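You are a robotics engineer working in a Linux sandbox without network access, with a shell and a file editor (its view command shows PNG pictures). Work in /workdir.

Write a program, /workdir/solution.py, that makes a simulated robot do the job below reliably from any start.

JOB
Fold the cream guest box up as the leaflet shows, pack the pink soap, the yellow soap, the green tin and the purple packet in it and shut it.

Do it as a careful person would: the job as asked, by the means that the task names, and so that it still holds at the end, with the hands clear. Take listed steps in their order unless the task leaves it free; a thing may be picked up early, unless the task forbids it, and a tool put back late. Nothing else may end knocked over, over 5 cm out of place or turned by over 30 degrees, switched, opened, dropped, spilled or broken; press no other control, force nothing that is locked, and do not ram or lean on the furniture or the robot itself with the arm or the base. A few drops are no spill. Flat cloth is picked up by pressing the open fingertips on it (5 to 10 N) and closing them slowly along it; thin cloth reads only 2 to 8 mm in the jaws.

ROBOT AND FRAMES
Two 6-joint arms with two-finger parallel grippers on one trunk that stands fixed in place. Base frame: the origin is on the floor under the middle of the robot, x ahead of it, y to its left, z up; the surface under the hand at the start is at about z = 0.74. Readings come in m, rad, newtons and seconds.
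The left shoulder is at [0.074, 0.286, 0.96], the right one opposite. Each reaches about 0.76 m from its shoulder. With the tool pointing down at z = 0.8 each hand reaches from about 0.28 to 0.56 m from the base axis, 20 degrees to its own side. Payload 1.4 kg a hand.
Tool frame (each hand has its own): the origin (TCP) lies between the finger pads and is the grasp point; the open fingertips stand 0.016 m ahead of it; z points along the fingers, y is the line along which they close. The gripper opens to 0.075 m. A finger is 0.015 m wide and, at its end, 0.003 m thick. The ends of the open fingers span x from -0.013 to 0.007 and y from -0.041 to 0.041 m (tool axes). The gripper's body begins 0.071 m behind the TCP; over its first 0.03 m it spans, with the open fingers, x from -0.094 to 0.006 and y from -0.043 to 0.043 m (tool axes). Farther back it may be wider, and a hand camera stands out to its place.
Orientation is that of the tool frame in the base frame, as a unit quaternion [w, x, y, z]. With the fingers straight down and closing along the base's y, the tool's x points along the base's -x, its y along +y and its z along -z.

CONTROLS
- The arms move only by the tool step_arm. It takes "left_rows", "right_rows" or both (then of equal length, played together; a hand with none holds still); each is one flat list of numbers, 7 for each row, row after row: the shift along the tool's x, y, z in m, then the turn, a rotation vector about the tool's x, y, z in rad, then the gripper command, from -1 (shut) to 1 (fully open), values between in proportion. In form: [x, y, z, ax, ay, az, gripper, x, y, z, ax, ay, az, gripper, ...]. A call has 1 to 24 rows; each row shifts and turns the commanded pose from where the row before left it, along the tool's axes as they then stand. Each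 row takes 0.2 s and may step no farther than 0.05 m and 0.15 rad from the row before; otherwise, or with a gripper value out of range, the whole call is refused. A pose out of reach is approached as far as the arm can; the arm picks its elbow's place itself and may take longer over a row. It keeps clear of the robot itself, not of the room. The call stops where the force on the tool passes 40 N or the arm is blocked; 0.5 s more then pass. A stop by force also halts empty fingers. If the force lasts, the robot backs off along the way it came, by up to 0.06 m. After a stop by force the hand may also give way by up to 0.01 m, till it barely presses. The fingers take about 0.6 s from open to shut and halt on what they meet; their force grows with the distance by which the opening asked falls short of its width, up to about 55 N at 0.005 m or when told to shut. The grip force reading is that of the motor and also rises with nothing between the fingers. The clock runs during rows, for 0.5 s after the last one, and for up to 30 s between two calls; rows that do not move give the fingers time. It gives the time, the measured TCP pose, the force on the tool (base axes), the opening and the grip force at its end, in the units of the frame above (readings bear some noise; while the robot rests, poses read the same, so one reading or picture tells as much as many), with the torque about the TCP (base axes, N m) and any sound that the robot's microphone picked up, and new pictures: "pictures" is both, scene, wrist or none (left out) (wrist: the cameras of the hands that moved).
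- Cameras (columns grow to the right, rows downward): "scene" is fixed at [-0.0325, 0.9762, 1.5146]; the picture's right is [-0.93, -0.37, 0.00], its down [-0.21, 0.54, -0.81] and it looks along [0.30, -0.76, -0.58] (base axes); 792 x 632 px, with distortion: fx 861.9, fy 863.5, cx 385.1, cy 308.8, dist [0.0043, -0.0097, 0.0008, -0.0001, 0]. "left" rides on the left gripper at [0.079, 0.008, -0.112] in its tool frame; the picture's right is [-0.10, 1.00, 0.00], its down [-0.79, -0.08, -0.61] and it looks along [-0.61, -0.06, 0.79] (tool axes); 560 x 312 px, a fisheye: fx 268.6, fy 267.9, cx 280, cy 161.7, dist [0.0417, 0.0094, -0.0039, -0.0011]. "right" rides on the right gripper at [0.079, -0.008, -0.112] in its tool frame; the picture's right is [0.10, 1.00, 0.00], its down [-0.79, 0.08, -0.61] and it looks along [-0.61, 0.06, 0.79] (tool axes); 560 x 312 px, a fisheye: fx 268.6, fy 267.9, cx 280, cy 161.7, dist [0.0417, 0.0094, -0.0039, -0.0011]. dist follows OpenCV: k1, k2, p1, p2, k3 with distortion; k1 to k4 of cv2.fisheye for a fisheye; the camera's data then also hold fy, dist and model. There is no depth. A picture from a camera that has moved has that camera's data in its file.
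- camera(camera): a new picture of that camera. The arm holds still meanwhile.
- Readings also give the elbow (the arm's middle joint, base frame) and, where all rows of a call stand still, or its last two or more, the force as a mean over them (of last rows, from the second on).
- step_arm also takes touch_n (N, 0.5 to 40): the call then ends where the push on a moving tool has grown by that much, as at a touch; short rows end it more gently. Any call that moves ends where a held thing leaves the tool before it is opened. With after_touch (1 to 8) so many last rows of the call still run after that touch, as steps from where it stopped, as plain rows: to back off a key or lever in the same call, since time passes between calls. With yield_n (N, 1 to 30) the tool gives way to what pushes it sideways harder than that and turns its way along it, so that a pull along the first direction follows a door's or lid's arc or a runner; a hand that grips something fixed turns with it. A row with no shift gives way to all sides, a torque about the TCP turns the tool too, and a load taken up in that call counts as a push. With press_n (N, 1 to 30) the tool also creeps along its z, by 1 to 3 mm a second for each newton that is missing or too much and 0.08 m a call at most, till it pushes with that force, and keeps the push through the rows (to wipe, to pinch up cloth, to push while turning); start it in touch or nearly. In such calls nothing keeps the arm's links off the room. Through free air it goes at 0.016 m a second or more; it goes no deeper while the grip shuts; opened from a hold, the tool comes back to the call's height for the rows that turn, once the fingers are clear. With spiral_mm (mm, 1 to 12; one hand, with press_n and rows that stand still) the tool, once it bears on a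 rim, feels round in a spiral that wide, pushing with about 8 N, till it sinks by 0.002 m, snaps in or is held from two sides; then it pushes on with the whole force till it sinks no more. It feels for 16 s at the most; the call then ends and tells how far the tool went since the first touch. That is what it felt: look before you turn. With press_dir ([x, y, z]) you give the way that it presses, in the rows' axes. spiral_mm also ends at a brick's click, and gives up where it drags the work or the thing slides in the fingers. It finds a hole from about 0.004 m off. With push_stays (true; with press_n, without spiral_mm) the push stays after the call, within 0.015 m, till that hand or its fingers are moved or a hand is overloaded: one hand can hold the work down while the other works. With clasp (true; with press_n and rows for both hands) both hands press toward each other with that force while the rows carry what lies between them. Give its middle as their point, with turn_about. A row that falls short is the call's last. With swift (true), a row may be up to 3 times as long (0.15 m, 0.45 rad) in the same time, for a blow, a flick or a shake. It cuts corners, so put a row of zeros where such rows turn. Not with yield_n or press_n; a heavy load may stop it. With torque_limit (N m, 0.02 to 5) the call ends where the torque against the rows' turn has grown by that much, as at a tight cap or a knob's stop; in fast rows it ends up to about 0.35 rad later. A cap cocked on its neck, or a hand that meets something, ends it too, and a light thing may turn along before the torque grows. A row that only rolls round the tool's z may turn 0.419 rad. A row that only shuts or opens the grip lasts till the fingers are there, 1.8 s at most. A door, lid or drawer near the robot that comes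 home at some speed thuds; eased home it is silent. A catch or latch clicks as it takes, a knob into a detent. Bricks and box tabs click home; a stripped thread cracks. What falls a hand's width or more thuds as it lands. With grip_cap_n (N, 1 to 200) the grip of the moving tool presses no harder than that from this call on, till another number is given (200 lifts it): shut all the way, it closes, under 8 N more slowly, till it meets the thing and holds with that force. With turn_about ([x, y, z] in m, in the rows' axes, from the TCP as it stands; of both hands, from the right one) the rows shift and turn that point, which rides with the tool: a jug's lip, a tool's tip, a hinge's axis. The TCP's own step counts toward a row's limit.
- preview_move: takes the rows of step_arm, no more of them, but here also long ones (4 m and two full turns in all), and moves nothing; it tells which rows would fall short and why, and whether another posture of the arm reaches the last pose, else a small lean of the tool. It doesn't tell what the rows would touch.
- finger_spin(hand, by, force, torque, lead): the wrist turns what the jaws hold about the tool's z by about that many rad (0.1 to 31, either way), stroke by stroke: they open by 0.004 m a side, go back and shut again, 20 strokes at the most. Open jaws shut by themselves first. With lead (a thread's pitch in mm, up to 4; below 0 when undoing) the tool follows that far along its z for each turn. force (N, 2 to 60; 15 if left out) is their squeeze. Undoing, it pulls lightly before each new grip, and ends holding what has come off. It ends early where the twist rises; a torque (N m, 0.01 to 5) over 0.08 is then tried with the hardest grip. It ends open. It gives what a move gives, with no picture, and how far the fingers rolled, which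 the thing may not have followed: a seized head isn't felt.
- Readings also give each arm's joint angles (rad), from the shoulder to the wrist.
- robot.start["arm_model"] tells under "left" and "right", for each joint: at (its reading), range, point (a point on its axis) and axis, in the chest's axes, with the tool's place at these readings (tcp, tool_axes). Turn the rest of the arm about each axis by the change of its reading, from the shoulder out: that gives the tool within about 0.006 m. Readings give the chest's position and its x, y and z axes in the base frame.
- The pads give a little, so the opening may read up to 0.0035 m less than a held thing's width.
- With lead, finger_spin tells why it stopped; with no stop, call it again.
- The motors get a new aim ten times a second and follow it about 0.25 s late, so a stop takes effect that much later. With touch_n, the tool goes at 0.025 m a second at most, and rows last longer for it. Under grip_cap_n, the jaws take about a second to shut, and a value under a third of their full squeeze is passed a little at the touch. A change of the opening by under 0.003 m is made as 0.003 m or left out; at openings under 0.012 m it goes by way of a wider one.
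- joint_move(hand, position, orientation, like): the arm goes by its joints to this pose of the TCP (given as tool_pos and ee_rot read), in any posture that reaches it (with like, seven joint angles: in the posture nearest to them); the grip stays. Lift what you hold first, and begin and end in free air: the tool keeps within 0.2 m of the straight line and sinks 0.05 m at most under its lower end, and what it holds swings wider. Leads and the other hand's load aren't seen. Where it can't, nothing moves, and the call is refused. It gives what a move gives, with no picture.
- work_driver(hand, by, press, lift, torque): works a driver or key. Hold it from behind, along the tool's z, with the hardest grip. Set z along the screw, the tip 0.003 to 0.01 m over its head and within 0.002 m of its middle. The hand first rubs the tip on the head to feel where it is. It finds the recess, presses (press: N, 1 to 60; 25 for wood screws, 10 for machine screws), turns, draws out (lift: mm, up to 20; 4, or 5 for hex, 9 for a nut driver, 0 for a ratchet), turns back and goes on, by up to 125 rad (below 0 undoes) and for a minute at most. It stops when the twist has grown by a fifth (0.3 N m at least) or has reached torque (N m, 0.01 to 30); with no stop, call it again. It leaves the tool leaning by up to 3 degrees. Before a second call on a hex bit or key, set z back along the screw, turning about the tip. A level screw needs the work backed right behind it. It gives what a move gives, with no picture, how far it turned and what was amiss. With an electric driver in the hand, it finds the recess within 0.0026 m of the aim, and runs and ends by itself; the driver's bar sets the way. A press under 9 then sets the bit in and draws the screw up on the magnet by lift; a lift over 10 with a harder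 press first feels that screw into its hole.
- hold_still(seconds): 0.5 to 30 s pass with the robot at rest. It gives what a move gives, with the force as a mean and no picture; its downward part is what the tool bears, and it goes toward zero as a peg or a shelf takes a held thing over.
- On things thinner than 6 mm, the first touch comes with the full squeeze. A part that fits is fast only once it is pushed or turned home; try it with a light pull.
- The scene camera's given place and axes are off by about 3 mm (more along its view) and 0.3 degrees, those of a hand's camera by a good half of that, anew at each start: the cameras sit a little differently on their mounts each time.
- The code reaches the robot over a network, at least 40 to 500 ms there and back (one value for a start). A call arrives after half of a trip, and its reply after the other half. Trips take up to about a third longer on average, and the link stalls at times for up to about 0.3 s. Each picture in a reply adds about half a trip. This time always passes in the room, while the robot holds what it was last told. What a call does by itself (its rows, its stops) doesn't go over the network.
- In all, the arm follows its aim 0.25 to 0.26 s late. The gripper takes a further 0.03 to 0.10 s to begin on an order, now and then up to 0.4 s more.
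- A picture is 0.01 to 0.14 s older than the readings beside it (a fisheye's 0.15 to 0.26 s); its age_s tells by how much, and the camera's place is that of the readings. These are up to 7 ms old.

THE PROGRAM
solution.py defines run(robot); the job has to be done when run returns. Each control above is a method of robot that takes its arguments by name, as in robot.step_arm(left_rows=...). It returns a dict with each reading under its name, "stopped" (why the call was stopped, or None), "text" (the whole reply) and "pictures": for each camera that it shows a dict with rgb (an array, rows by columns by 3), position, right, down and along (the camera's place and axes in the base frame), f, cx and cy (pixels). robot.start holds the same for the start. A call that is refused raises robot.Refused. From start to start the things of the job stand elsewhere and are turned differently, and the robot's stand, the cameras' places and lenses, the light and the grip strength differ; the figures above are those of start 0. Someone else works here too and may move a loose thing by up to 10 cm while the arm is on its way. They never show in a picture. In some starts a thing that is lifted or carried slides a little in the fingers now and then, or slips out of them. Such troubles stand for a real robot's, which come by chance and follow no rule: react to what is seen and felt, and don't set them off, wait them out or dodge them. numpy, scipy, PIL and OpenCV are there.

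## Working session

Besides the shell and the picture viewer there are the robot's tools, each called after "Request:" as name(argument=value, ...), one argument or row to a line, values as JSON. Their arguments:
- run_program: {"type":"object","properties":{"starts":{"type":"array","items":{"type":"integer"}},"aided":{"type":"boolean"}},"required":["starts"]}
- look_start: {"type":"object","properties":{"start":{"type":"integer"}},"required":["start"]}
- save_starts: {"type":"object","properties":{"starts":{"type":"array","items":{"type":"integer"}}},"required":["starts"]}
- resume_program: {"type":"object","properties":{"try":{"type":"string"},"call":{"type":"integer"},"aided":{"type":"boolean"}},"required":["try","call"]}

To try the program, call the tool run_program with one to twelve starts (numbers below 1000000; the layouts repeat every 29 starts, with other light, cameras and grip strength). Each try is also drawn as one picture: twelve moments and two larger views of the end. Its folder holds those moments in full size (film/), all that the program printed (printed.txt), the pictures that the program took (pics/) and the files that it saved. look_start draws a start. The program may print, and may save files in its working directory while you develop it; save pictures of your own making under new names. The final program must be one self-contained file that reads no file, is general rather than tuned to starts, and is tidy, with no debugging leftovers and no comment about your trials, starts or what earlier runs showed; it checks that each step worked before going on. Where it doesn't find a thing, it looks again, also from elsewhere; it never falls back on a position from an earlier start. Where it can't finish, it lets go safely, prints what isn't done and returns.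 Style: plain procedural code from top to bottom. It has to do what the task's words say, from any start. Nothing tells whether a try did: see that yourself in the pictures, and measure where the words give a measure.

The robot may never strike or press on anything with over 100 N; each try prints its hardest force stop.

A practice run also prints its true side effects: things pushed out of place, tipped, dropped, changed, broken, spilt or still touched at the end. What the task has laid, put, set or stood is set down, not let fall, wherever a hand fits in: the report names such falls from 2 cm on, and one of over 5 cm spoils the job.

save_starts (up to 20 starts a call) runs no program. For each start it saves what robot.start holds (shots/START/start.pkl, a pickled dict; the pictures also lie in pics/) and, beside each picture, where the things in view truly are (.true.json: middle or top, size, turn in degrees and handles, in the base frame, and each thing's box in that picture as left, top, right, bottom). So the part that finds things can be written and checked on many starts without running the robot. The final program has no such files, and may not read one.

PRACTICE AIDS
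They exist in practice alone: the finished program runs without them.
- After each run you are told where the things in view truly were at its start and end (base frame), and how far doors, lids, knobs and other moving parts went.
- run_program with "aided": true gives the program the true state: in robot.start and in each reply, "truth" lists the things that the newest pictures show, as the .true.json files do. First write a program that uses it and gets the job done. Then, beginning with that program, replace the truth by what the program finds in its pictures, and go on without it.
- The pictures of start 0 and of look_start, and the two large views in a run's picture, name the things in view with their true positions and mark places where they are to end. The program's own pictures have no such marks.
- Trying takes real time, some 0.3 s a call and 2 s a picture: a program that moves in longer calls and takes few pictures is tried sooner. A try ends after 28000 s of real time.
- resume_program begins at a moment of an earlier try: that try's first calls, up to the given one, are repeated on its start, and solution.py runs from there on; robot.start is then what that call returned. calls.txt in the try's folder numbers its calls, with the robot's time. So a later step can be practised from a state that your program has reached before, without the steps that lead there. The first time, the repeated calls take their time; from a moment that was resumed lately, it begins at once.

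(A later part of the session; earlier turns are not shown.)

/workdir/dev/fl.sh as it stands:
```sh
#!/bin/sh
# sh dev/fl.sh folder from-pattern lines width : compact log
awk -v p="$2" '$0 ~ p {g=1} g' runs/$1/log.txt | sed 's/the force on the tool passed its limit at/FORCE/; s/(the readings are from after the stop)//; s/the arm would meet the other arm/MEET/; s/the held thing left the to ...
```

```bash
cd /workdir && for s in 128 136; do echo == $s; sh dev/fl.sh 069_start$s 'MARK shut_lid' 36 150; done
```

```text
== 128
1222 MARK shut_lid call 720
1228 . lower_lid r:-0.3,-70.3,30.3 F-1,-1,-0 g0.0/40  
1232 . lower_lid l:1.1,189.9,84.1 F0,1,2 g75.1/0  
1234 . lower_lid l:0.3,150.7,86.4 F1,1,0 g75.1/0  BW=47
1238 . lower_lid l:-0.4,20.9,81.1 F1,2,2 g74.8/0 r:0.2,-67.0,31.5 F1,-1,0 g0.0/40 box0,3,0 BW=91 LID=51
1240 . lower_lid l:-0.4,11.5,65.6 F0,0,2 g75.1/0 r:0.3,-67.3,31.5 F-0,-0,-0 g0.0/40 box0,3,0 LID=68
1241 . lower_lid r:1.2,-126.1,44.9 F1,2,-1 g0.0/39 box0,3,0 
1241 MARK tuck_flap call 728
1242 . tuck_flap l:-0.4,11.5,65.6 F-0,1,2 g75.1/0 box0,3,0 
1245 LOOK52 374,80,-6 e-7.1,0.9,0.2 291/0.53/5 292/0.54/7  BW=91(91) LID=68(68) rw=102(89) fl=51(55)
1256 . tuck_flap r:0.4,-73.1,82.2 F-1,-0,-0 g0.0/33 box-7,1,0 
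1258 . tuck_flap r:1.0,-70.5,74.4 F-1,-1,0 g0.0/33 box-7,1,0 
1259 . together l:-4.5,6.9,63.6 F2,-0,0 g75.1/0 r:2.8,-59.3,71.0 F-1,-3,1 g0.0/33 box-6,3,0 BW=89 LID=72 fl=58
1260 . together l:-3.0,6.8,64.2 F-1,2,-0 g75.1/0 r:2.6,-49.3,69.2 F-1,-4,2 g0.0/33 box-6,7,0 BW=85 LID=78 fl=66
1262 . together l:-2.0,7.1,59.2 F-2,3,3 g75.1/0 r:2.2,-49.5,59.6 F-2,-3,5 g0.0/33 box-6,7,-1 LID=81 fl=71
1263 . together l:-2.0,6.5,58.5 F-1,7,5 g74.8/0 r:2.2,-49.1,59.1 F-1,-7,8 g0.0/33 box-6,8,-1 
1265 . together l:-2.2,9.7,62.6 F-0,3,-1 g75.1/0 r:1.8,-44.3,68.9 F0,-4,-1 g0.0/33 box-6,10,-1 LID=79 fl=65
1267 . together l:-1.1,9.2,57.9 F-1,3,1 g75.1/0 r:1.6,-45.8,59.8 F-1,-5,3 g0.0/33 box-6,11,-1 LID=83
1268 . together l:-1.2,9.0,56.9 F-1,7,5 g74.5/0 r:1.6,-45.7,58.9 F0,-6,11 g0.0/33 box-6,11,-1 
1270 . together l:-1.2,10.6,62.3 F1,3,-1 g75.1/0 r:3.3,-37.7,72.0 F-1,-4,1 g0.0/33 box-5,12,-1 LID=80 fl=56
1272 . together l:-0.9,-4.3,61.4 F-1,1,1 g75.1/0 r:12.2,-15.6,74.6 F-1,1,0 g0.0/33 box-6,-4,-2 BW=88 LID=77
1273 . together l:-0.2,-10.5,58.4 F-0,1,1 g75.1/0 r:10.5,-14.3,62.1 F0,-1,0 g0.0/33 box-5,-8,-2 BW=91
1273 PRINT tuck_flap was stopped: the lid flap does not go in
1277 . let_go r:-8.1,-67.4,87.2 F1,2,-1 g13.9/0 box-15,-53,-11 BW=84 LID=71 fl=43
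1277 MARK tuck_flap call 748
1278 . tuck_flap l:-2.7,9.6,62.3 F1,0,-0 g75.1/0 box-15,-53,-11 
1304 LOOK53 374,80,-6 e-17.1,-55.5,-10.8 203/0.33/3 266/0.42/8 234/0.30/5 383/0.45/2 276/0.29/20 480/0.43/1  BW=91(68) LID=68(60) rw=102(89) fl=51(47)
1304 PRINT not done: shutting it (the box cannot be made out)
1318 . let_go l:-0.7,65.8,97.5 F0,-0,-1 g75.1/0 box-17,-56,-11 BW=52 LID=49 fl=47
1325 END cpu 151 
== 136
1202 MARK shut_lid call 684
1208 . lower_lid r:-1.1,-70.6,29.1 F-1,-2,1 g0.0/37  
1212 . lower_lid l:0.3,193.5,90.7 F-4,-1,1 g74.9/0  
1214 . lower_lid l:0.4,152.7,89.8 F1,1,0 g74.8/0  BW=48
1218 . lower_lid l:-0.8,18.8,83.9 F-0,1,3 g74.9/1 r:0.7,-65.6,32.4 F-0,-1,1 g0.0/36 box1,6,0 BW=91 LID=51
1220 . lower_lid l:-0.8,8.5,67.2 F1,1,2 g74.9/0 r:0.8,-65.7,32.4 F-0,-1,-0 g0.0/36 box1,6,0 LID=67
1221 . lower_lid r:1.7,-123.0,43.7 F2,1,-1 g0.0/36 box1,6,0 
1221 MARK tuck_flap call 692
1222 . tuck_flap l:-0.8,8.4,67.2 F1,1,1 g74.9/0 box1,6,0 
1226 LOOK46 381,80,-3 e0.2,3.5,0.1 294/0.79/12  BW=92(91) LID=65(67) rw=102(90) fl=62(55)
1232 . tuck_flap r:0.8,-72.9,81.6 F-0,-1,0 g0.0/36 box0,4,0 
1234 . tuck_flap r:0.6,-67.2,75.5 F-1,-1,-0 g0.0/36 box0,4,0 
1235 . together l:-2.0,6.0,65.6 F-1,1,2 g74.8/0 r:1.7,-59.2,72.3 F-0,-1,1 g0.0/37 box0,4,0 BW=89 LID=71 fl=62
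1237 . together l:-1.8,5.8,65.3 F-1,3,3 g74.9/0 r:3.1,-50.7,71.8 F-1,-5,1 g0.0/36 box0,6,0 BW=85 LID=76 fl=68
1238 . together l:-0.8,5.3,58.8 F-1,2,2 g74.9/0 r:2.9,-50.8,58.5 F0,-3,4 g0.0/36 box0,7,0 LID=81 fl=75
1240 . together l:-0.8,5.1,58.4 F-0,6,6 g74.6/0 r:2.8,-50.4,57.6 F-1,-5,9 g0.0/36 box0,7,0 
1242 . together l:-0.8,8.4,63.9 F1,3,-1 g75.0/0 r:3.5,-45.7,70.4 F-0,-4,-1 g0.0/36 box1,10,0 LID=77 fl=72
1244 . together l:-0.3,7.5,58.5 F-1,4,2 g74.9/0 r:3.0,-47.0,60.4 F-1,-5,3 g0.0/36 box1,10,0 LID=81
1245 . together l:0.0,7.2,57.8 F-0,6,5 g74.5/0 r:2.9,-46.7,59.6 F-0,-8,8 g0.0/36 box1,10,0 
1248 . together l:-0.4,9.1,63.0 F0,4,1 g75.0/1 r:4.3,-41.5,74.4 F-0,-4,0 g0.0/36 box1,11,0 LID=78 fl=58
1249 . together l:-0.2,-7.9,62.2 F-1,1,2 g74.9/0 r:11.1,-15.8,72.2 F0,-1,-0 g0.0/36 box1,-6,-1 BW=88 LID=75 fl=56
1251 . together l:-0.1,-11.4,56.7 F-0,1,1 g74.9/0 r:10.1,-14.9,60.2 F0,1,1 g0.0/36 box1,-7,-1 BW=91 LID=77
1251 PRINT tuck_flap was stopped: the lid flap does not go in
1254 . let_go r:-7.0,-67.0,87.0 F2,1,-1 g14.0/0 box-6,-45,-5 BW=85 LID=71 fl=43
1254 MARK tuck_flap call 712
1256 . tuck_flap l:-1.6,9.4,62.9 F0,-0,0 g74.9/0 box-6,-45,-5 
1258 LOOK47 371,24,-8 e0.6,2.3,0.2 165/0.37/7 223/0.47/11  BW=75(68) LID=69(60) rw=102(90) fl=37(48)
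1270 . tuck_flap r:0.5,-46.5,116.0 F-2,-1,1 g0.0/38 box1,2,0 BW=68 LID=60 fl=48
1272 . tuck_flap r:0.6,-46.7,108.1 F-3,-1,-0 g0.0/39 box1,2,0 
1275 . together l:-1.3,12.2,63.2 F-1,1,0 g74.8/0 r:1.4,-35.6,101.4 F-2,-2,-0 g0.0/39 box-1,-75,-2 BW=50 LID=50 fl=56
1276 . together l:-0.6,3.0,64.0 F-1,1,-1 g74.8/0 r:7.0,-10.5,101.3 F-1,-2,-1 g0.0/39 box-1,-96,-2 BW=47 LID=36 fl=53
1279 . together l:-1.3,6.8,42.0 F-2,5,2 g74.3/0 r:4.8,-22.6,64.9 F0,-4,4 g0.0/39 box-1,-99,-1 BW=15 LID=78 fl=58
1281 . together l:-1.6,11.0,34.1 F-1,5,0 g74.3/0 r:3.7,-26.9,50.0 F-1,-4,3 g0.0/38 box-1,-100,-1 BW=2 LID=91 fl=70
1284 . tuck_flap l:-3.3,11.9,24.7 F-1,1,0 g74.8/0 r:0.7,-94.8,69.1 F1,3,-1 g0.0/39 box-1,-100,-1 BW=30 LID=64 fl=56
1285 . press_lid l:-7.0,16.8,19.2 F-2,1,0 g74.8/0 box-1,-100,-1 LID=61
1304 . shut_lid l:-8.1,142.3,126.8 F-3,0,-1 g74.9/0 box-1,-100,-1 BW=27 LID=49
```

```bash
cd /workdir && for s in 118 130 121 116; do echo == $s; sh dev/fl.sh 069_start$s 'MARK tuck_flap' 17 150 | sed 's/g7[45].[0-9]\/[0-9] *//; s/g0.0\/[0-9]* *//' ; done
```

```text
== 118
1270 MARK tuck_flap call 750
1271 . tuck_flap l:-2.0,8.8,66.6 F-1,1,2 box-0,10,1 
1274 LOOK52 386,88,-0 e-0.7,2.3,0.5 290/0.64/14  BW=89(91) LID=71(68) fl=52(54)
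1280 . tuck_flap r:-0.2,-74.1,78.0 F-1,-1,-0 box-1,2,1 
1282 . tuck_flap r:0.3,-70.0,72.9 F-1,-1,1 box-1,2,1 
1283 . together l:-2.5,5.4,65.3 F-2,0,2 r:1.5,-61.4,66.8 F-1,-2,-1 box-1,5,1 BW=87 LID=74 fl=66
1284 . together l:-3.5,6.0,65.2 F1,2,-0 r:1.9,-51.0,63.8 F-2,-6,1 box0,6,1 BW=84 LID=76 fl=88
1286 . together l:-3.2,6.2,61.0 F-0,3,2 r:1.5,-50.4,55.5 F0,-3,1 box0,6,1 LID=79 fl=93
1287 . together l:-2.7,4.4,53.8 F0,2,2 r:1.5,-50.6,42.6 F0,-2,1 box0,7,1 BW=86 LID=85
1290 . tuck_flap l:-2.3,5.2,51.5 F-1,0,3 r:-0.5,-94.4,68.8 F2,2,-0 box-1,7,1 fl=90
1291 . press_lid l:-2.0,3.6,37.4 F-2,1,6 box-1,7,1 BW=88 LID=96 fl=84
1310 . shut_lid l:-2.8,128.5,148.8 F-1,-0,-1 box-1,7,1 
1318 LOOK53 385,103,0 e0.2,-7.6,0.2 288/0.53/52 288/0.53/52  BW=89(87) LID=91(96) fl=85(83)
1318 PRINT the box is folded, packed and shut
1333 END cpu 164 
== 130
1222 MARK tuck_flap call 724
1223 . tuck_flap l:-1.4,8.6,66.4 F-1,0,2 box-2,6,0 
1226 LOOK50 370,84,-0 e1.0,0.4,-0.2 337/0.68/15  WT=88(83) BW=94(91) LID=63(66) rw=103(90) fl=58(54)
1233 . tuck_flap r:0.1,-74.8,80.8 F-1,-2,-0 
1234 . tuck_flap r:0.2,-69.9,76.5 F-1,-1,1 fl=56
1236 . together l:-0.1,5.9,64.7 F0,-0,0 r:0.5,-58.9,71.8 F-1,-1,1 box1,5,1 BW=88 LID=72 fl=63
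1237 . together l:-1.1,5.0,64.6 F-0,3,1 r:0.9,-52.3,70.1 F-0,-5,1 box1,6,1 BW=86 LID=74 fl=79
1238 . together l:0.2,5.4,58.0 F-1,3,2 r:1.3,-51.8,56.8 F-0,-3,3 box1,7,1 LID=80 fl=84
1240 . together l:-0.0,4.5,58.0 F0,4,6 r:1.6,-55.7,44.4 F-1,-4,2 box1,7,1 fl=86
1242 . together l:-0.4,7.1,64.1 F0,3,-0 r:1.8,-47.1,67.6 F0,-3,0 box1,7,1 BW=84 LID=76 fl=91
1244 . together l:0.0,6.1,58.5 F-1,3,2 r:1.8,-48.3,56.9 F-1,-4,2 box1,8,1 LID=80 fl=93
1245 . together l:-0.3,4.8,50.4 F-0,2,1 r:1.5,-48.6,43.0 F-0,-3,1 box1,9,1 BW=86 LID=86
1248 . tuck_flap l:0.5,5.3,47.7 F0,0,3 r:-1.8,-93.5,67.7 F2,1,0 box1,8,1 LID=88 lw=91 fl=89
1250 . press_lid l:1.1,4.4,35.9 F-1,1,6 box1,8,1 BW=87 LID=96 fl=84
1269 . shut_lid l:1.4,129.6,145.5 F1,0,-2 box1,8,1 
1277 LOOK51 371,94,-0 e0.1,-2.1,0.6 276/0.57/32  WT=88(83) BW=95(87) LID=87(96) lw=96(91) rw=103(90) fl=85(83)
1277 PRINT the box is folded, packed and shut
== 121
1357 MARK tuck_flap call 750
1358 . tuck_flap l:-1.9,8.8,66.2 F-1,1,2 box-1,3,1 
1362 LOOK52 380,81,-0 e1.7,0.5,0.4 267/0.70/14  BW=95(91) LID=62(67) lw=101(96) rw=102(91) fl=60(55)
1368 . tuck_flap r:0.2,-76.9,81.5 F-1,-0,0 
1370 . tuck_flap r:1.1,-70.3,76.7 F1,-0,0 
1371 . together l:-0.3,5.7,65.1 F1,0,0 r:1.9,-62.0,72.7 F-1,-2,0 BW=88 LID=71 fl=61
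1372 . together l:-1.1,5.7,65.5 F1,2,0 r:3.1,-52.5,71.6 F-1,-6,0 box2,4,0 BW=84 LID=76 fl=69
1374 . together l:-1.1,4.7,59.1 F-2,3,2 r:2.8,-52.7,59.1 F1,-4,3 box2,5,0 LID=81 fl=75
1376 . together l:-0.7,4.6,58.2 F-2,6,5 r:2.7,-52.4,58.0 F0,-7,10 box2,5,0 
1378 . together l:-1.5,7.1,63.6 F1,1,0 r:3.0,-48.6,69.8 F0,-4,-0 box2,7,0 LID=78 fl=73
1380 . together l:-0.8,6.3,58.3 F-1,5,2 r:2.8,-49.8,61.1 F-1,-5,3 box2,7,0 LID=81
1381 . together l:-0.8,5.7,58.6 F2,7,5 r:2.6,-49.6,60.0 F-0,-8,9 box2,7,0 
1383 . together l:-1.0,8.6,62.8 F1,4,0 r:3.7,-44.6,73.6 F0,-3,-0 box3,9,0 LID=78 fl=62
1385 . together l:-0.6,7.5,56.3 F-1,4,3 r:3.3,-45.7,61.4 F0,-5,3 box3,9,0 LID=84 lw=94 fl=60
1387 . together l:-0.8,3.2,50.1 F-1,1,1 r:6.0,-37.7,54.9 F-1,-2,1 box3,6,0 BW=86 LID=87 fl=40
1390 . tuck_flap l:-0.7,1.6,46.6 F-1,-0,2 r:-2.2,-94.6,70.4 F2,1,0 box1,-6,-1 BW=91 LID=85 fl=38
1391 . press_lid l:-1.3,-0.2,44.7 F-2,1,9 box1,-6,-1 fl=29
== 116
1074 MARK tuck_flap call 667
1075 . tuck_flap l:-0.3,8.6,67.2 F1,0,2 box-0,7,-0 
1079 LOOK46 370,82,-3 e1.1,0.8,-0.1 341/0.72/20  BW=94(91) LID=64(69) rw=102(90) fl=61(55)
1085 . tuck_flap r:-1.1,-75.7,77.7 F-0,-1,0 
1086 . tuck_flap r:-1.1,-70.1,71.7 F-1,-0,0 
1087 . together l:0.4,5.5,66.1 F1,-0,1 r:-1.1,-62.6,68.2 F-1,-3,-0 BW=86 LID=74 fl=65
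1088 . together l:-0.7,4.8,66.5 F0,2,1 r:-1.8,-53.7,66.0 F-1,-3,0 box1,4,-0 BW=84 LID=76 fl=79
1090 . together l:0.1,5.1,61.5 F-1,3,2 r:-1.4,-52.9,56.2 F1,-4,0 box1,5,-0 LID=80 fl=85
1091 . together l:0.0,4.5,60.5 F-2,5,5 r:-1.1,-53.5,52.3 F-2,-4,4 box1,5,-0 
1093 . together l:-0.4,8.2,65.3 F1,3,0 r:-0.3,-47.8,67.5 F-0,-5,-1 box2,8,-0 LID=78 fl=78
1095 . together l:0.2,7.5,60.8 F-1,3,2 r:-0.3,-49.3,60.1 F1,-3,3 box2,8,-0 LID=81 fl=80
1096 . together l:0.3,7.2,60.7 F-1,7,6 r:-0.4,-48.8,58.9 F-2,-6,7 box2,8,-0 
1098 . together l:0.0,9.4,64.6 F0,4,0 r:-0.3,-45.8,66.9 F0,-4,-0 box2,10,-1 LID=78
1100 . together l:0.5,9.1,61.1 F-1,3,2 r:-0.3,-45.8,59.7 F-0,-5,2 box2,10,-1 LID=81 fl=86
1101 . together l:0.7,8.8,60.8 F-1,9,6 r:-0.4,-45.6,59.2 F-2,-8,6 box2,10,-1 
1101 PRINT tuck_flap was stopped: the lid flap does not go in
1104 . let_go r:-7.7,-76.3,84.5 F-0,-0,-1 g13.9/0 box2,-1,-2 BW=90 LID=74 fl=56
```

```bash
cd /workdir && sed -n 1,75p src/10_arms.py
```

```text
"""Fold the cream guest box from its flat blank, pack the four things in it and shut it.

Lengths are in mm, angles in degrees (joint angles in rad) and forces in N. Heights count from the
table top. The box frame has its origin in the middle of the box's base, with the front wall toward
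-y. A fold reads 0 when flat and 90 when the box is shut.
"""
from types import SimpleNamespace

import cv2
import numpy as np
from scipy.ndimage import map_coordinates, minimum_filter1d
from scipy.spatial.transform import Rotation

HANDS = ('left', 'right')
OTHER = {'left': 'right', 'right': 'left'}
TABLE = np.array([0, 0, 740.0])

job = SimpleNamespace()                             # the robot and its latest reading
arms = {hand: SimpleNamespace() for hand in HANDS}  # each arm's model and what it was last told
box = SimpleNamespace()                             # the box's pose and folds, as last seen
room = SimpleNamespace()                            # the table's edge and what stands round the box


# ---------------------------------------------------------------------------------- rotations

def cos_sin(angle):
    return np.array([np.cos(np.radians(angle)), np.sin(np.radians(angle))])


def rotation(vector):
    return cv2.Rodrigues(np.array(vector, float))[0]


def rotation_vector(matrix):
    return Rotation.from_matrix(matrix).as_rotvec()


def rot_x(angle):
    return rotation([np.radians(angle), 0, 0])


def rot_y(angle):
    return rotation([0, np.radians(angle), 0])


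def rot_z(angle):
    return rotation([0, 0, np.radians(angle)])


def wrapped(angle):
    return (angle + 180) % 360 - 180


def unit(vectors):
    return vectors / (np.linalg.norm(vectors, axis=-1, keepdims=True) + 1e-9)


def attitude(heading, lean=0, toward=0):
    """Fingers down, their broad side toward heading; the hand leans over in the direction toward."""
    return rot_z(toward) @ rot_y(lean) @ rot_z(heading - toward) @ np.diag([-1.0, 1, -1])


# ---------------------------------------------------------------------------------- the arms

JOINTS = [0, 1, 3, 4, 5, 6]
MID_POSTURE = np.array([0, 0.5, 1.3, 1.0, 1.57, 0])
LINK_WEIGHT = 9.81 * np.array([1.47, 0.98, 0.47, 0.4, 0.7])
STIFFNESS = np.array([80, 80, 80, 10, 10, 10]) * 1e3    # of the motors, N mm / rad
FLEX = np.array([0, 0.74, 0.74, 5, 5, 0]) / 1e6         # between motor and link, rad / N mm
PLAY = np.array([1.5, 0.6, 0.5, 0.3, 0, 0]) / 1e3       # half the backlash
LAG = np.array([2.2, 6.5, 5, 3.5, 4, 4.5]) / 1e3        # how far friction holds a motor back


def nominal_chain(start, hand):
    model = start['arm_model'][hand]
```

```bash
cd /workdir && sh dev/fl.sh 069_start132 'MARK tuck_flap call 790' 70 150 | sed 's/g7[45].[0-9]\/[0-9] *//; s/g0.0\/[0-9]* *//' | awk 'NR>2' | grep -v 'lower_lid r:' | cut -c1-125 | head -52
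```

```text
1429 LOOK54 370,33,-2 e1.8,1.3,-0.6 218/0.59/1 334/0.68/11  BW=86(84) LID=75(76) rw=102(90) fl=102(-8)
1435 . tuck_flap r:-1.9,-68.4,58.1 F-2,-2,1 box2,6,-1 LID=77
1437 . tuck_flap r:-3.2,-63.3,55.5 F-1,-4,1 box1,11,-2 fl=-15
1438 . together l:0.9,14.6,62.3 F2,2,0 r:-1.9,-59.1,57.2 F-1,-4,1 box2,14,-2 LID=79 fl=-23
1440 . together l:0.8,14.0,62.2 F0,3,1 r:-1.7,-49.5,60.8 F-1,-4,2 box2,14,-2 LID=81 fl=-51
1441 . together l:0.7,13.2,59.1 F-0,3,2 r:-1.3,-45.6,55.5 F-0,-4,3 box2,14,-2 LID=84 fl=-64
1443 . together l:0.3,11.2,53.1 F-1,3,1 r:-1.4,-45.5,42.7 F-0,-4,2 box2,14,-2 LID=90 fl=-74
1446 . tuck_flap l:-1.2,12.1,47.2 F-1,1,1 r:-1.5,-95.4,68.3 F-0,-0,-0 box2,15,-2 fl=-23
1447 . press_lid l:-0.7,11.5,40.9 F-1,3,9 box2,15,-2 BW=87 LID=93 fl=-30
1467 . shut_lid l:-0.9,135.6,151.5 F-0,-0,-2 box2,12,-2 BW=53 LID=58 fl=-22
1475 LOOK55 371,45,-4 e1.3,-0.3,-0.4 340/0.64/22  BW=52(53) LID=62(58) rw=102(90) fl=52(-22)
1487 . lower_lid l:0.4,105.4,93.0 F0,1,1 
1489 . lower_lid l:-0.3,66.7,92.3 F-0,1,0 BW=56
1492 . lower_lid l:0.1,37.9,86.2 F-1,2,2 r:-0.5,-69.6,29.6 F-1,-1,0 box2,2,-0 BW=70 LID=64 lw=89
1494 . lower_lid l:2.5,9.4,71.0 F0,1,2 r:-0.1,-75.3,25.7 F0,-2,0 box6,-4,-2 BW=83 LID=70 lw=92
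1495 MARK tuck_flap call 826
1496 . tuck_flap l:2.6,9.4,71.0 F-0,0,2 box6,-4,-2 
1526 LOOK56 374,40,-6 e3.0,0.5,-0.4 236/0.51/1 190/0.41/4 314/0.53/3 314/0.53/2 463/0.54/1 463/0.54/1  BW=87(83) LID=66(70) r
1541 . tuck_flap r:-1.1,-64.3,103.7 F-0,-1,1 box3,0,-0 
1542 . tuck_flap r:-1.1,-64.3,95.6 F-0,0,0 box3,0,-0 
1544 . together l:-0.8,8.6,65.5 F-3,2,1 r:-2.5,-60.1,83.7 F-1,-2,1 box3,3,-0 LID=76 fl=-34
1545 . together l:-0.4,8.6,65.9 F-1,3,1 r:-0.7,-42.6,81.7 F2,-3,2 box3,8,-0 fl=-63
1548 . together l:-0.5,5.6,54.1 F0,2,2 r:-1.3,-47.1,57.1 F-1,-4,2 box3,9,-0 BW=86 LID=85 lw=90 fl=-74
1549 . together l:-0.3,5.1,45.7 F-1,3,1 r:-1.2,-47.7,42.9 F-2,-4,3 box4,10,-0 LID=91 fl=-81
1552 . tuck_flap l:0.1,5.9,43.3 F-2,2,3 r:-0.7,-95.3,69.5 F2,2,-1 box4,10,-0 fl=-31
1553 . press_lid l:0.3,6.1,40.4 F-1,1,7 box4,10,-0 LID=94 fl=-35
1573 . shut_lid l:0.7,131.0,151.9 F-0,-0,-0 box4,11,-0 LID=58 fl=-31
1581 LOOK57 377,50,-5 e2.0,-0.1,-0.9 341/0.60/10  BW=51(53) LID=30(58) rw=102(90) fl=52(-31)
1593 . lower_lid l:0.1,152.2,96.0 F0,-0,2 
1595 . lower_lid l:-0.2,111.8,96.9 F3,0,-1 
1598 . lower_lid l:-1.0,31.5,94.8 F-1,6,6 r:0.2,-68.2,30.5 F-0,-2,0 FW=90 BW=68 LID=65 lw=88
1600 . lower_lid l:0.3,22.0,91.6 F-2,9,14 r:1.0,-72.0,28.2 F-1,-3,1 box3,-1,0 BW=71
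1600 PRINT lower_lid was stopped: a wing does not go in
1603 . let_go r:-18.4,-98.2,67.7 F0,1,2 g14.0/0 box2,-0,-1 BW=83 LID=71 lw=90
1606 . shut_lid l:-2.0,130.6,184.4 F-1,-0,-2 box2,-0,-1 LID=58
1615 LOOK58 377,50,-6 e1.3,0.7,-0.2 345/0.71/14  BW=54(53) LID=57(58) rw=102(90) fl=53(-31)
1627 . lower_lid l:0.3,106.5,95.5 F0,1,1 box2,3,-0 
1628 . lower_lid l:-1.6,67.3,95.0 F1,1,0 box2,3,-0 BW=56
1631 . lower_lid l:-1.7,39.9,89.2 F-0,5,4 r:0.0,-69.0,29.9 F-1,-2,0 box2,3,-0 BW=66 LID=65
1633 . lower_lid l:0.5,25.9,86.9 F-1,9,12 r:0.2,-76.0,24.5 F-1,-3,1 box4,-6,-1 BW=69 lw=89
1633 PRINT lower_lid was stopped: a wing does not go in
1636 . let_go r:-18.4,-97.3,68.2 F1,1,-0 g14.0/0 box3,-15,-2 BW=73 LID=64
1640 . shut_lid l:0.6,138.3,197.3 F-0,-0,-1 box3,-15,-2 LID=58
1648 LOOK59 378,34,-8 e1.0,0.8,-0.1 325/0.65/6  BW=53(53) LID=58(58) rw=102(90) fl=53(-31)
1648 PRINT not done: shutting it (the lid does not stay shut)
1658 END cpu 164 BW=53
```

```bash
cd /workdir && sh dev/fl.sh 069_start124 'MARK fold_front' 64 130
```

```text
548 MARK fold_front call 288
554 LOOK21 375,183,-0 e0.5,0.2,-0.3 700/0.75/62  WT=1(-0)
560 . pinch_up l:-17.6,-94.6,11.6 F0,-0,1 g60.1/0  
563 . pinch_up l:-17.8,-99.9,7.0 F-1,0,28 g50.5/2  
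565 . pinch_up l:-17.6,-99.8,6.7 F-1,-2,27 g49.6/21  
567 . pinch_up l:-19.4,-99.0,6.6 F2,-2,26 g46.5/5  WT=23 IW=23
569 . pinch_up l:-17.4,-99.7,7.2 F-1,0,28 g48.4/15  WT=10 IW=12
571 . pinch_up l:-15.8,-100.2,32.2 F4,-2,-2 g58.3/0  WT=8 IW=7
574 LOOK22 375,183,-0 e0.2,0.4,0.7 691/0.75/57  WT=11(8)
581 . pin l:-27.2,25.2,13.8 F-0,0,1 g0.0/40  
583 . pin l:-27.3,26.4,5.7 F1,0,29 g0.0/40  
586 LOOK23 377,184,-0 e-1.1,-0.3,0.7 691/0.72/56  FW=0(0) WT=11 IW=3(7)
595 . scoop r:0.3,-156.8,9.0 F-1,-1,1 g26.4/0  
597 . feel_tabl r:-0.3,-151.4,1.8 F-1,-2,2 g26.4/0  
598 . feel_tabl r:0.1,-151.6,1.6 F-2,-2,3 g26.4/0  
599 . feel_tabl r:1.4,-150.2,2.5 F-1,-1,2 g26.4/0  
600 . feel_tabl r:1.4,-150.2,0.9 F-2,-4,5 g26.4/0  
602 . scoop r:-0.3,-151.8,3.3 F0,0,-1 g26.4/0  
603 . scoop r:0.1,-143.2,2.8 F0,-0,-0 g26.4/0  
604 . scoop r:0.1,-143.3,2.7 F-0,-1,1 g26.4/0  
606 . scoop r:-0.6,-129.0,25.6 F-1,-2,1 g1.9/53  FW=7 WT=19 IW=23
608 . raise_fro r:-0.5,-119.2,34.1 F-1,-3,2 g1.9/53  FW=10 WT=26 IW=38
610 . raise_fro r:-0.6,-107.5,35.9 F-1,-4,1 g1.9/53  IW=64
613 . raise_fro r:-0.5,-80.4,69.3 F-4,-9,-3 g1.9/54  FW=73 WT=7 IW=10
614 . raise_fro r:0.6,-101.4,58.2 F0,-1,-0 g1.9/52  FW=44 WT=12 IW=34
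616 . raise_fro r:1.1,-100.0,88.5 F3,5,-1 g20.1/0  FW=35 IW=30
618 LOOK24 377,185,-0 e-1.9,-1.4,0.8 687/0.65/40  FW=31(35) WT=27(11) IW=18(30)
618 MARK lock_front call 332
627 . push_fron r:-9.7,-124.8,53.1 F-1,-2,1 g41.5/0  
632 . push_fron r:-9.3,-39.5,40.2 F-0,-2,6 g45.0/1  FW=91 WT=34 IW=73
634 . press_inn r:-10.7,-48.2,21.4 F0,2,5 g42.2/1  FW=89 IW=115
635 . press_inn r:-9.5,-52.5,18.3 F-1,1,4 g30.7/3  IW=122
637 . lock_fron r:-14.1,-54.9,3.3 F1,2,4 g30.4/1  FW=87 WT=27 IW=113
637    !! s ['row 3 (right hand): LEFT']
643 . lock_fron r:-13.8,-57.5,3.1 F0,3,0 g29.1/32 box-1,-3,-0 FW=85 WT=12 IW=123
644 . lock_fron r:-13.9,-58.3,2.7 F-1,-3,3 g28.2/49 box-1,-3,-0 WT=7 IW=128
644 PRINT lock_front was stopped: the double wall did not close
647 . let_go r:-27.2,-63.7,56.3 F-1,-3,-0 g42.2/0 box-1,-3,-0 FW=51 WT=14 IW=72
650 LOOK25 378,182,-1 e-1.9,-0.6,0.1 611/0.61/8  FW=45(51) WT=40(14) IW=49(72)
650 MARK lock_front call 349
662 . push_fron r:-9.6,-70.4,24.6 F0,-3,-0 g72.2/2  FW=88
662    !! s ['row 17 (right hand): LEFT']
670 . push_fron r:-10.1,-69.6,14.9 F-1,-3,3 g27.6/2 box-2,-3,0 FW=91 WT=24 IW=119
672 . lock_fron r:-9.8,-54.9,6.2 F1,2,-0 g31.3/4 box-2,-3,0 FW=87 IW=114
672    !! s ['row 3 (right hand): LEFT']
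677 . lock_fron r:-9.2,-57.9,3.4 F0,1,-0 g29.1/30 box-1,-5,0 FW=86 WT=12 IW=123
678 . lock_fron r:-9.6,-58.1,3.1 F0,0,3 g27.9/48 box-1,-5,0 WT=7 IW=128
678 PRINT lock_front was stopped: the double wall did not close
682 . let_go r:-26.2,-64.2,55.3 F-0,1,0 g41.8/0 box-1,-5,0 FW=52 WT=14 IW=75
685 LOOK26 380,178,-1 e-2.2,-0.2,0.5 620/0.60/23  FW=53(52) WT=52(14) IW=28(75)
685 MARK lock_front call 367
696 . push_fron r:-10.5,-68.8,26.0 F-1,-6,-3 g72.2/2 box-2,-0,1 FW=90
700 . push_fron r:-10.6,-66.8,18.3 F-0,-2,4 g27.9/2 box-2,-0,1 WT=24 IW=117
702 . lock_fron r:-10.6,-52.8,5.9 F1,4,2 g31.6/4 box-2,-0,1 FW=87 WT=23 IW=114
704 . lock_fron r:-10.0,-55.5,3.2 F1,3,-0 g25.7/10 box-2,-0,1 FW=90 WT=19 IW=128
705 . lock_fron r:-10.7,-57.2,2.8 F1,-1,4 g21.7/25 box-2,-0,1 WT=26
706 . lock_fron r:-11.7,-57.2,3.2 F1,0,3 g20.1/45 box-2,-0,1 WT=29
708 . slide_tab r:-11.4,-58.9,3.1 F1,-1,-2 g18.9/37 box-2,-0,1 WT=32
710 . slide_tab r:-11.3,-59.4,3.6 F0,1,-4 g18.6/11 box-2,-0,1 
712 . slide_tab r:-11.5,-58.7,3.5 F-1,1,4 g18.6/10 box-2,-0,1 
714 . slide_tab r:-11.5,-58.2,2.7 F-0,1,13 g18.6/10 box-2,-0,1 
716 . slide_tab r:-11.1,-60.2,3.3 F-2,-3,-2 g15.8/19 box-2,-0,1 WT=39 IW=126
717 . slide_tab r:-11.4,-60.4,3.7 F0,-0,-4 g15.5/17 box-2,-0,1 
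720 . slide_tab r:-11.0,-60.9,3.9 F1,1,-4 g15.8/11 box-2,-0,1 
```

```bash
cd /workdir && for d in runs/069_* runs/068_*; do echo "${d#runs/069_start}: $(grep -B1 -A3 -m1 'raise_fro' $d/log.txt | sed 's/[lr][fb]e=[0-9]* *//g; s/[LR]S=[0-9]* *//g' | awk '{split($4,a,","); printf "%s,%s %s ", a[2],a[3],$5; for(i=7;i<=NF;i++) printf "%s ", $i; printf "| "}')"; done | cut -c1-210; grep -n "def scoop" -A32 src/60_flaps.py
```

```text
116: -129.1,26.2 F-0,-2,-0 FW=8 WT=26 IW=16 | -117.9,34.4 F-2,-3,4 WT=46 IW=21 | -104.1,37.3 F-1,-2,2 WT=73 | -79.8,69.6 F-1,-5,-2 FW=72 WT=18 IW=0 | -99.5,59.2 F2,3,0 FW=42 WT=39 IW=9 | 
118: -132.4,25.7 F1,-3,1 box-2,-2,-0 FW=10 WT=24 IW=11 | -122.9,33.8 F-1,-4,3 box-2,-2,-0 WT=46 IW=15 | -105.3,38.0 F-2,-3,1 box-2,-2,-0 FW=8 WT=80 IW=13 | -81.2,70.8 F2,-2,-2 box-2,-2,-0 FW=72 WT=23 IW=-5 | -9
121: -132.3,23.2 F-0,-3,1 FW=4 WT=27 IW=12 | -120.1,33.1 F-1,-4,3 WT=50 IW=16 | -103.2,37.3 F-1,-4,3 WT=79 | -75.6,71.7 F4,-0,-1 FW=67 WT=32 IW=0 | -99.9,58.9 F1,2,-0 FW=37 WT=47 IW=5 | 
122: -129.3,30.1 F2,-1,-0 FW=10 WT=27 IW=11 | -118.1,37.0 F-1,-3,2 WT=48 IW=15 | -103.8,38.9 F-4,-6,1 WT=77 IW=13 | -77.0,71.1 F-1,-4,-2 FW=74 WT=22 IW=-5 | -97.6,61.8 F4,4,-1 FW=45 WT=42 IW=2 | 
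124: -129.0,25.6 F-1,-2,1 FW=7 WT=19 IW=23 | -119.2,34.1 F-1,-3,2 FW=10 WT=26 IW=38 | -107.5,35.9 F-1,-4,1 IW=64 | -80.4,69.3 F-4,-9,-3 FW=73 WT=7 IW=10 | -101.4,58.2 F0,-1,-0 FW=44 WT=12 IW=34 | 
128: -133.7,32.4 F-1,-2,0 FW=9 WT=27 IW=13 | -120.4,40.3 F-5,-5,3 FW=7 WT=51 IW=15 | -102.7,43.5 F-2,-4,1 WT=79 IW=13 | -77.5,75.4 F-0,-5,-2 FW=73 WT=24 IW=-4 | -99.0,65.7 F1,3,-1 FW=43 WT=44 IW=2 | 
130: -131.3,30.2 F-0,-2,-0 FW=10 WT=26 IW=11 | -120.3,36.9 F-2,-3,3 FW=8 WT=49 IW=15 | -104.5,40.1 F-0,-3,1 WT=78 IW=13 | -76.1,72.5 F2,-2,-2 FW=75 WT=23 IW=-4 | -98.3,63.2 F3,2,0 FW=46 WT=42 IW=2 | 
131: -129.5,28.9 F1,-1,-0 FW=8 WT=26 IW=16 | -118.6,36.1 F-1,-3,3 WT=45 IW=21 | -102.9,38.4 F-2,-3,2 WT=72 | -82.8,69.3 F-1,-5,-0 FW=66 WT=23 IW=2 | -99.1,58.3 F-3,-3,-1 FW=39 WT=41 IW=9 | 
132: -131.4,29.0 F0,-4,2 FW=8 WT=27 IW=14 | -119.6,36.8 F0,-2,2 WT=49 IW=17 | -104.1,38.9 F-1,-3,2 WT=76 | -81.9,71.2 F-1,-5,-2 FW=70 WT=22 IW=-1 | -101.3,59.9 F1,3,1 FW=39 WT=44 IW=7 | 
135: -133.9,33.3 F-0,-2,1 FW=8 WT=26 IW=13 | -120.5,41.3 F-1,-4,3 FW=6 WT=49 IW=17 | -103.4,45.0 F-0,-2,2 WT=76 | -80.3,76.7 F-4,-12,-2 FW=67 WT=28 IW=-0 | -100.9,65.8 F0,1,-0 FW=38 WT=45 IW=6 | 
136: -128.9,27.4 F1,-1,0 FW=8 WT=26 IW=15 | -118.0,34.2 F-1,-3,3 WT=48 IW=19 | -103.7,36.6 F-1,-2,2 WT=74 | -81.7,68.8 F-1,-5,-2 FW=68 WT=22 IW=1 | -99.8,58.1 F2,2,1 FW=40 WT=42 IW=8 | 
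139: -131.1,32.5 F-0,-0,-2 FW=12 WT=26 IW=11 | -118.7,41.4 F-3,-4,1 WT=46 IW=16 | -102.5,44.1 F-0,-1,1 WT=72 | -78.4,72.9 F-3,-7,-3 FW=73 WT=20 IW=-2 | -97.8,65.2 F3,4,-2 FW=46 WT=38 IW=5 | 
runs/068_start98: -130.8,31.3 F-0,-1,0 box-2,3,1 FW=10 WT=26 IW=11 | -118.7,41.1 F-1,-3,1 box-2,3,1 WT=46 IW=14 | -103.2,43.2 F-0,-3,0 box-2,3,1 WT=76 | -78.2,74.1 F-1,-5,-2 box-2,3,1 FW=72 WT=24 IW=-4 | -97.1,
123:def scoop(hand, flap, fold, lean, R):
124-    """Slip the outer finger under a flap's raised edge and grip its faces; tell how far from the hinge."""
125-    def under(clear, height):
126-        return beside(flap, edge[0] + (height - edge[1]) * np.tan(np.radians(lean)) + clear, table + height)
127-
128-    def shut(lifted):
129-        outward, height = flap.length * cos_sin(lifted) - bite * cos_sin(90 - lean)
130-        return to(beside(flap, outward, table + HALF + height), gap=0)
131-
132-    arms[hand].finger = flap.outer_finger
133-    edge = flap.length * cos_sin(fold) + HALF * cos_sin(fold - 90) + [0, HALF]
134-    bite = np.clip((edge[1] - 1) / cos_sin(lean)[0], 4, 14)
135-    low, table = max(1, edge[1] - bite * cos_sin(lean)[0]), 0
136-    touching = 3 + max(8, bite / np.tan(np.radians(max(32, fold + lean))))
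137-    travel(hand, under(8, edge[1] + 30), R, max(26, touching + 14))
138-    move(hand, to(under(8, low + 8)), speed=20)
139-    if low < 6:
140-        table = feel_table(hand, under(10, 0))
141-    for height in low + np.array([1.5, 3, 4.5]):
142-        move(hand, to(under(8, height)), WAIT, speed=5)
143-        lag = np.clip(table + height - measured_tip(hand)[2], -4, 2)
144-        move(hand, to(under(-3, height) + [0, 0, lag]), WAIT, speed=5)
145-        if felt_weight(hand) < 6:
146-            break
147-    lag = np.clip(table + low - measured_tip(hand)[2], -5, 0)
148-    move(hand, to(aimed_tip(hand)[0] - lag * R[:, 2]), WAIT)
149-    move(hand, to(gap=touching), WAIT, shut((2 * fold + 90 - lean) / 3), WAIT, shut(90 - lean), WAIT, WAIT)
150-    check_grip(hand, flap.name)
151-    return flap.length - bite
152-
153-
154-def check_grip(hand, name):
155-    if not 0.6 < read_gap(hand) < 9:
```

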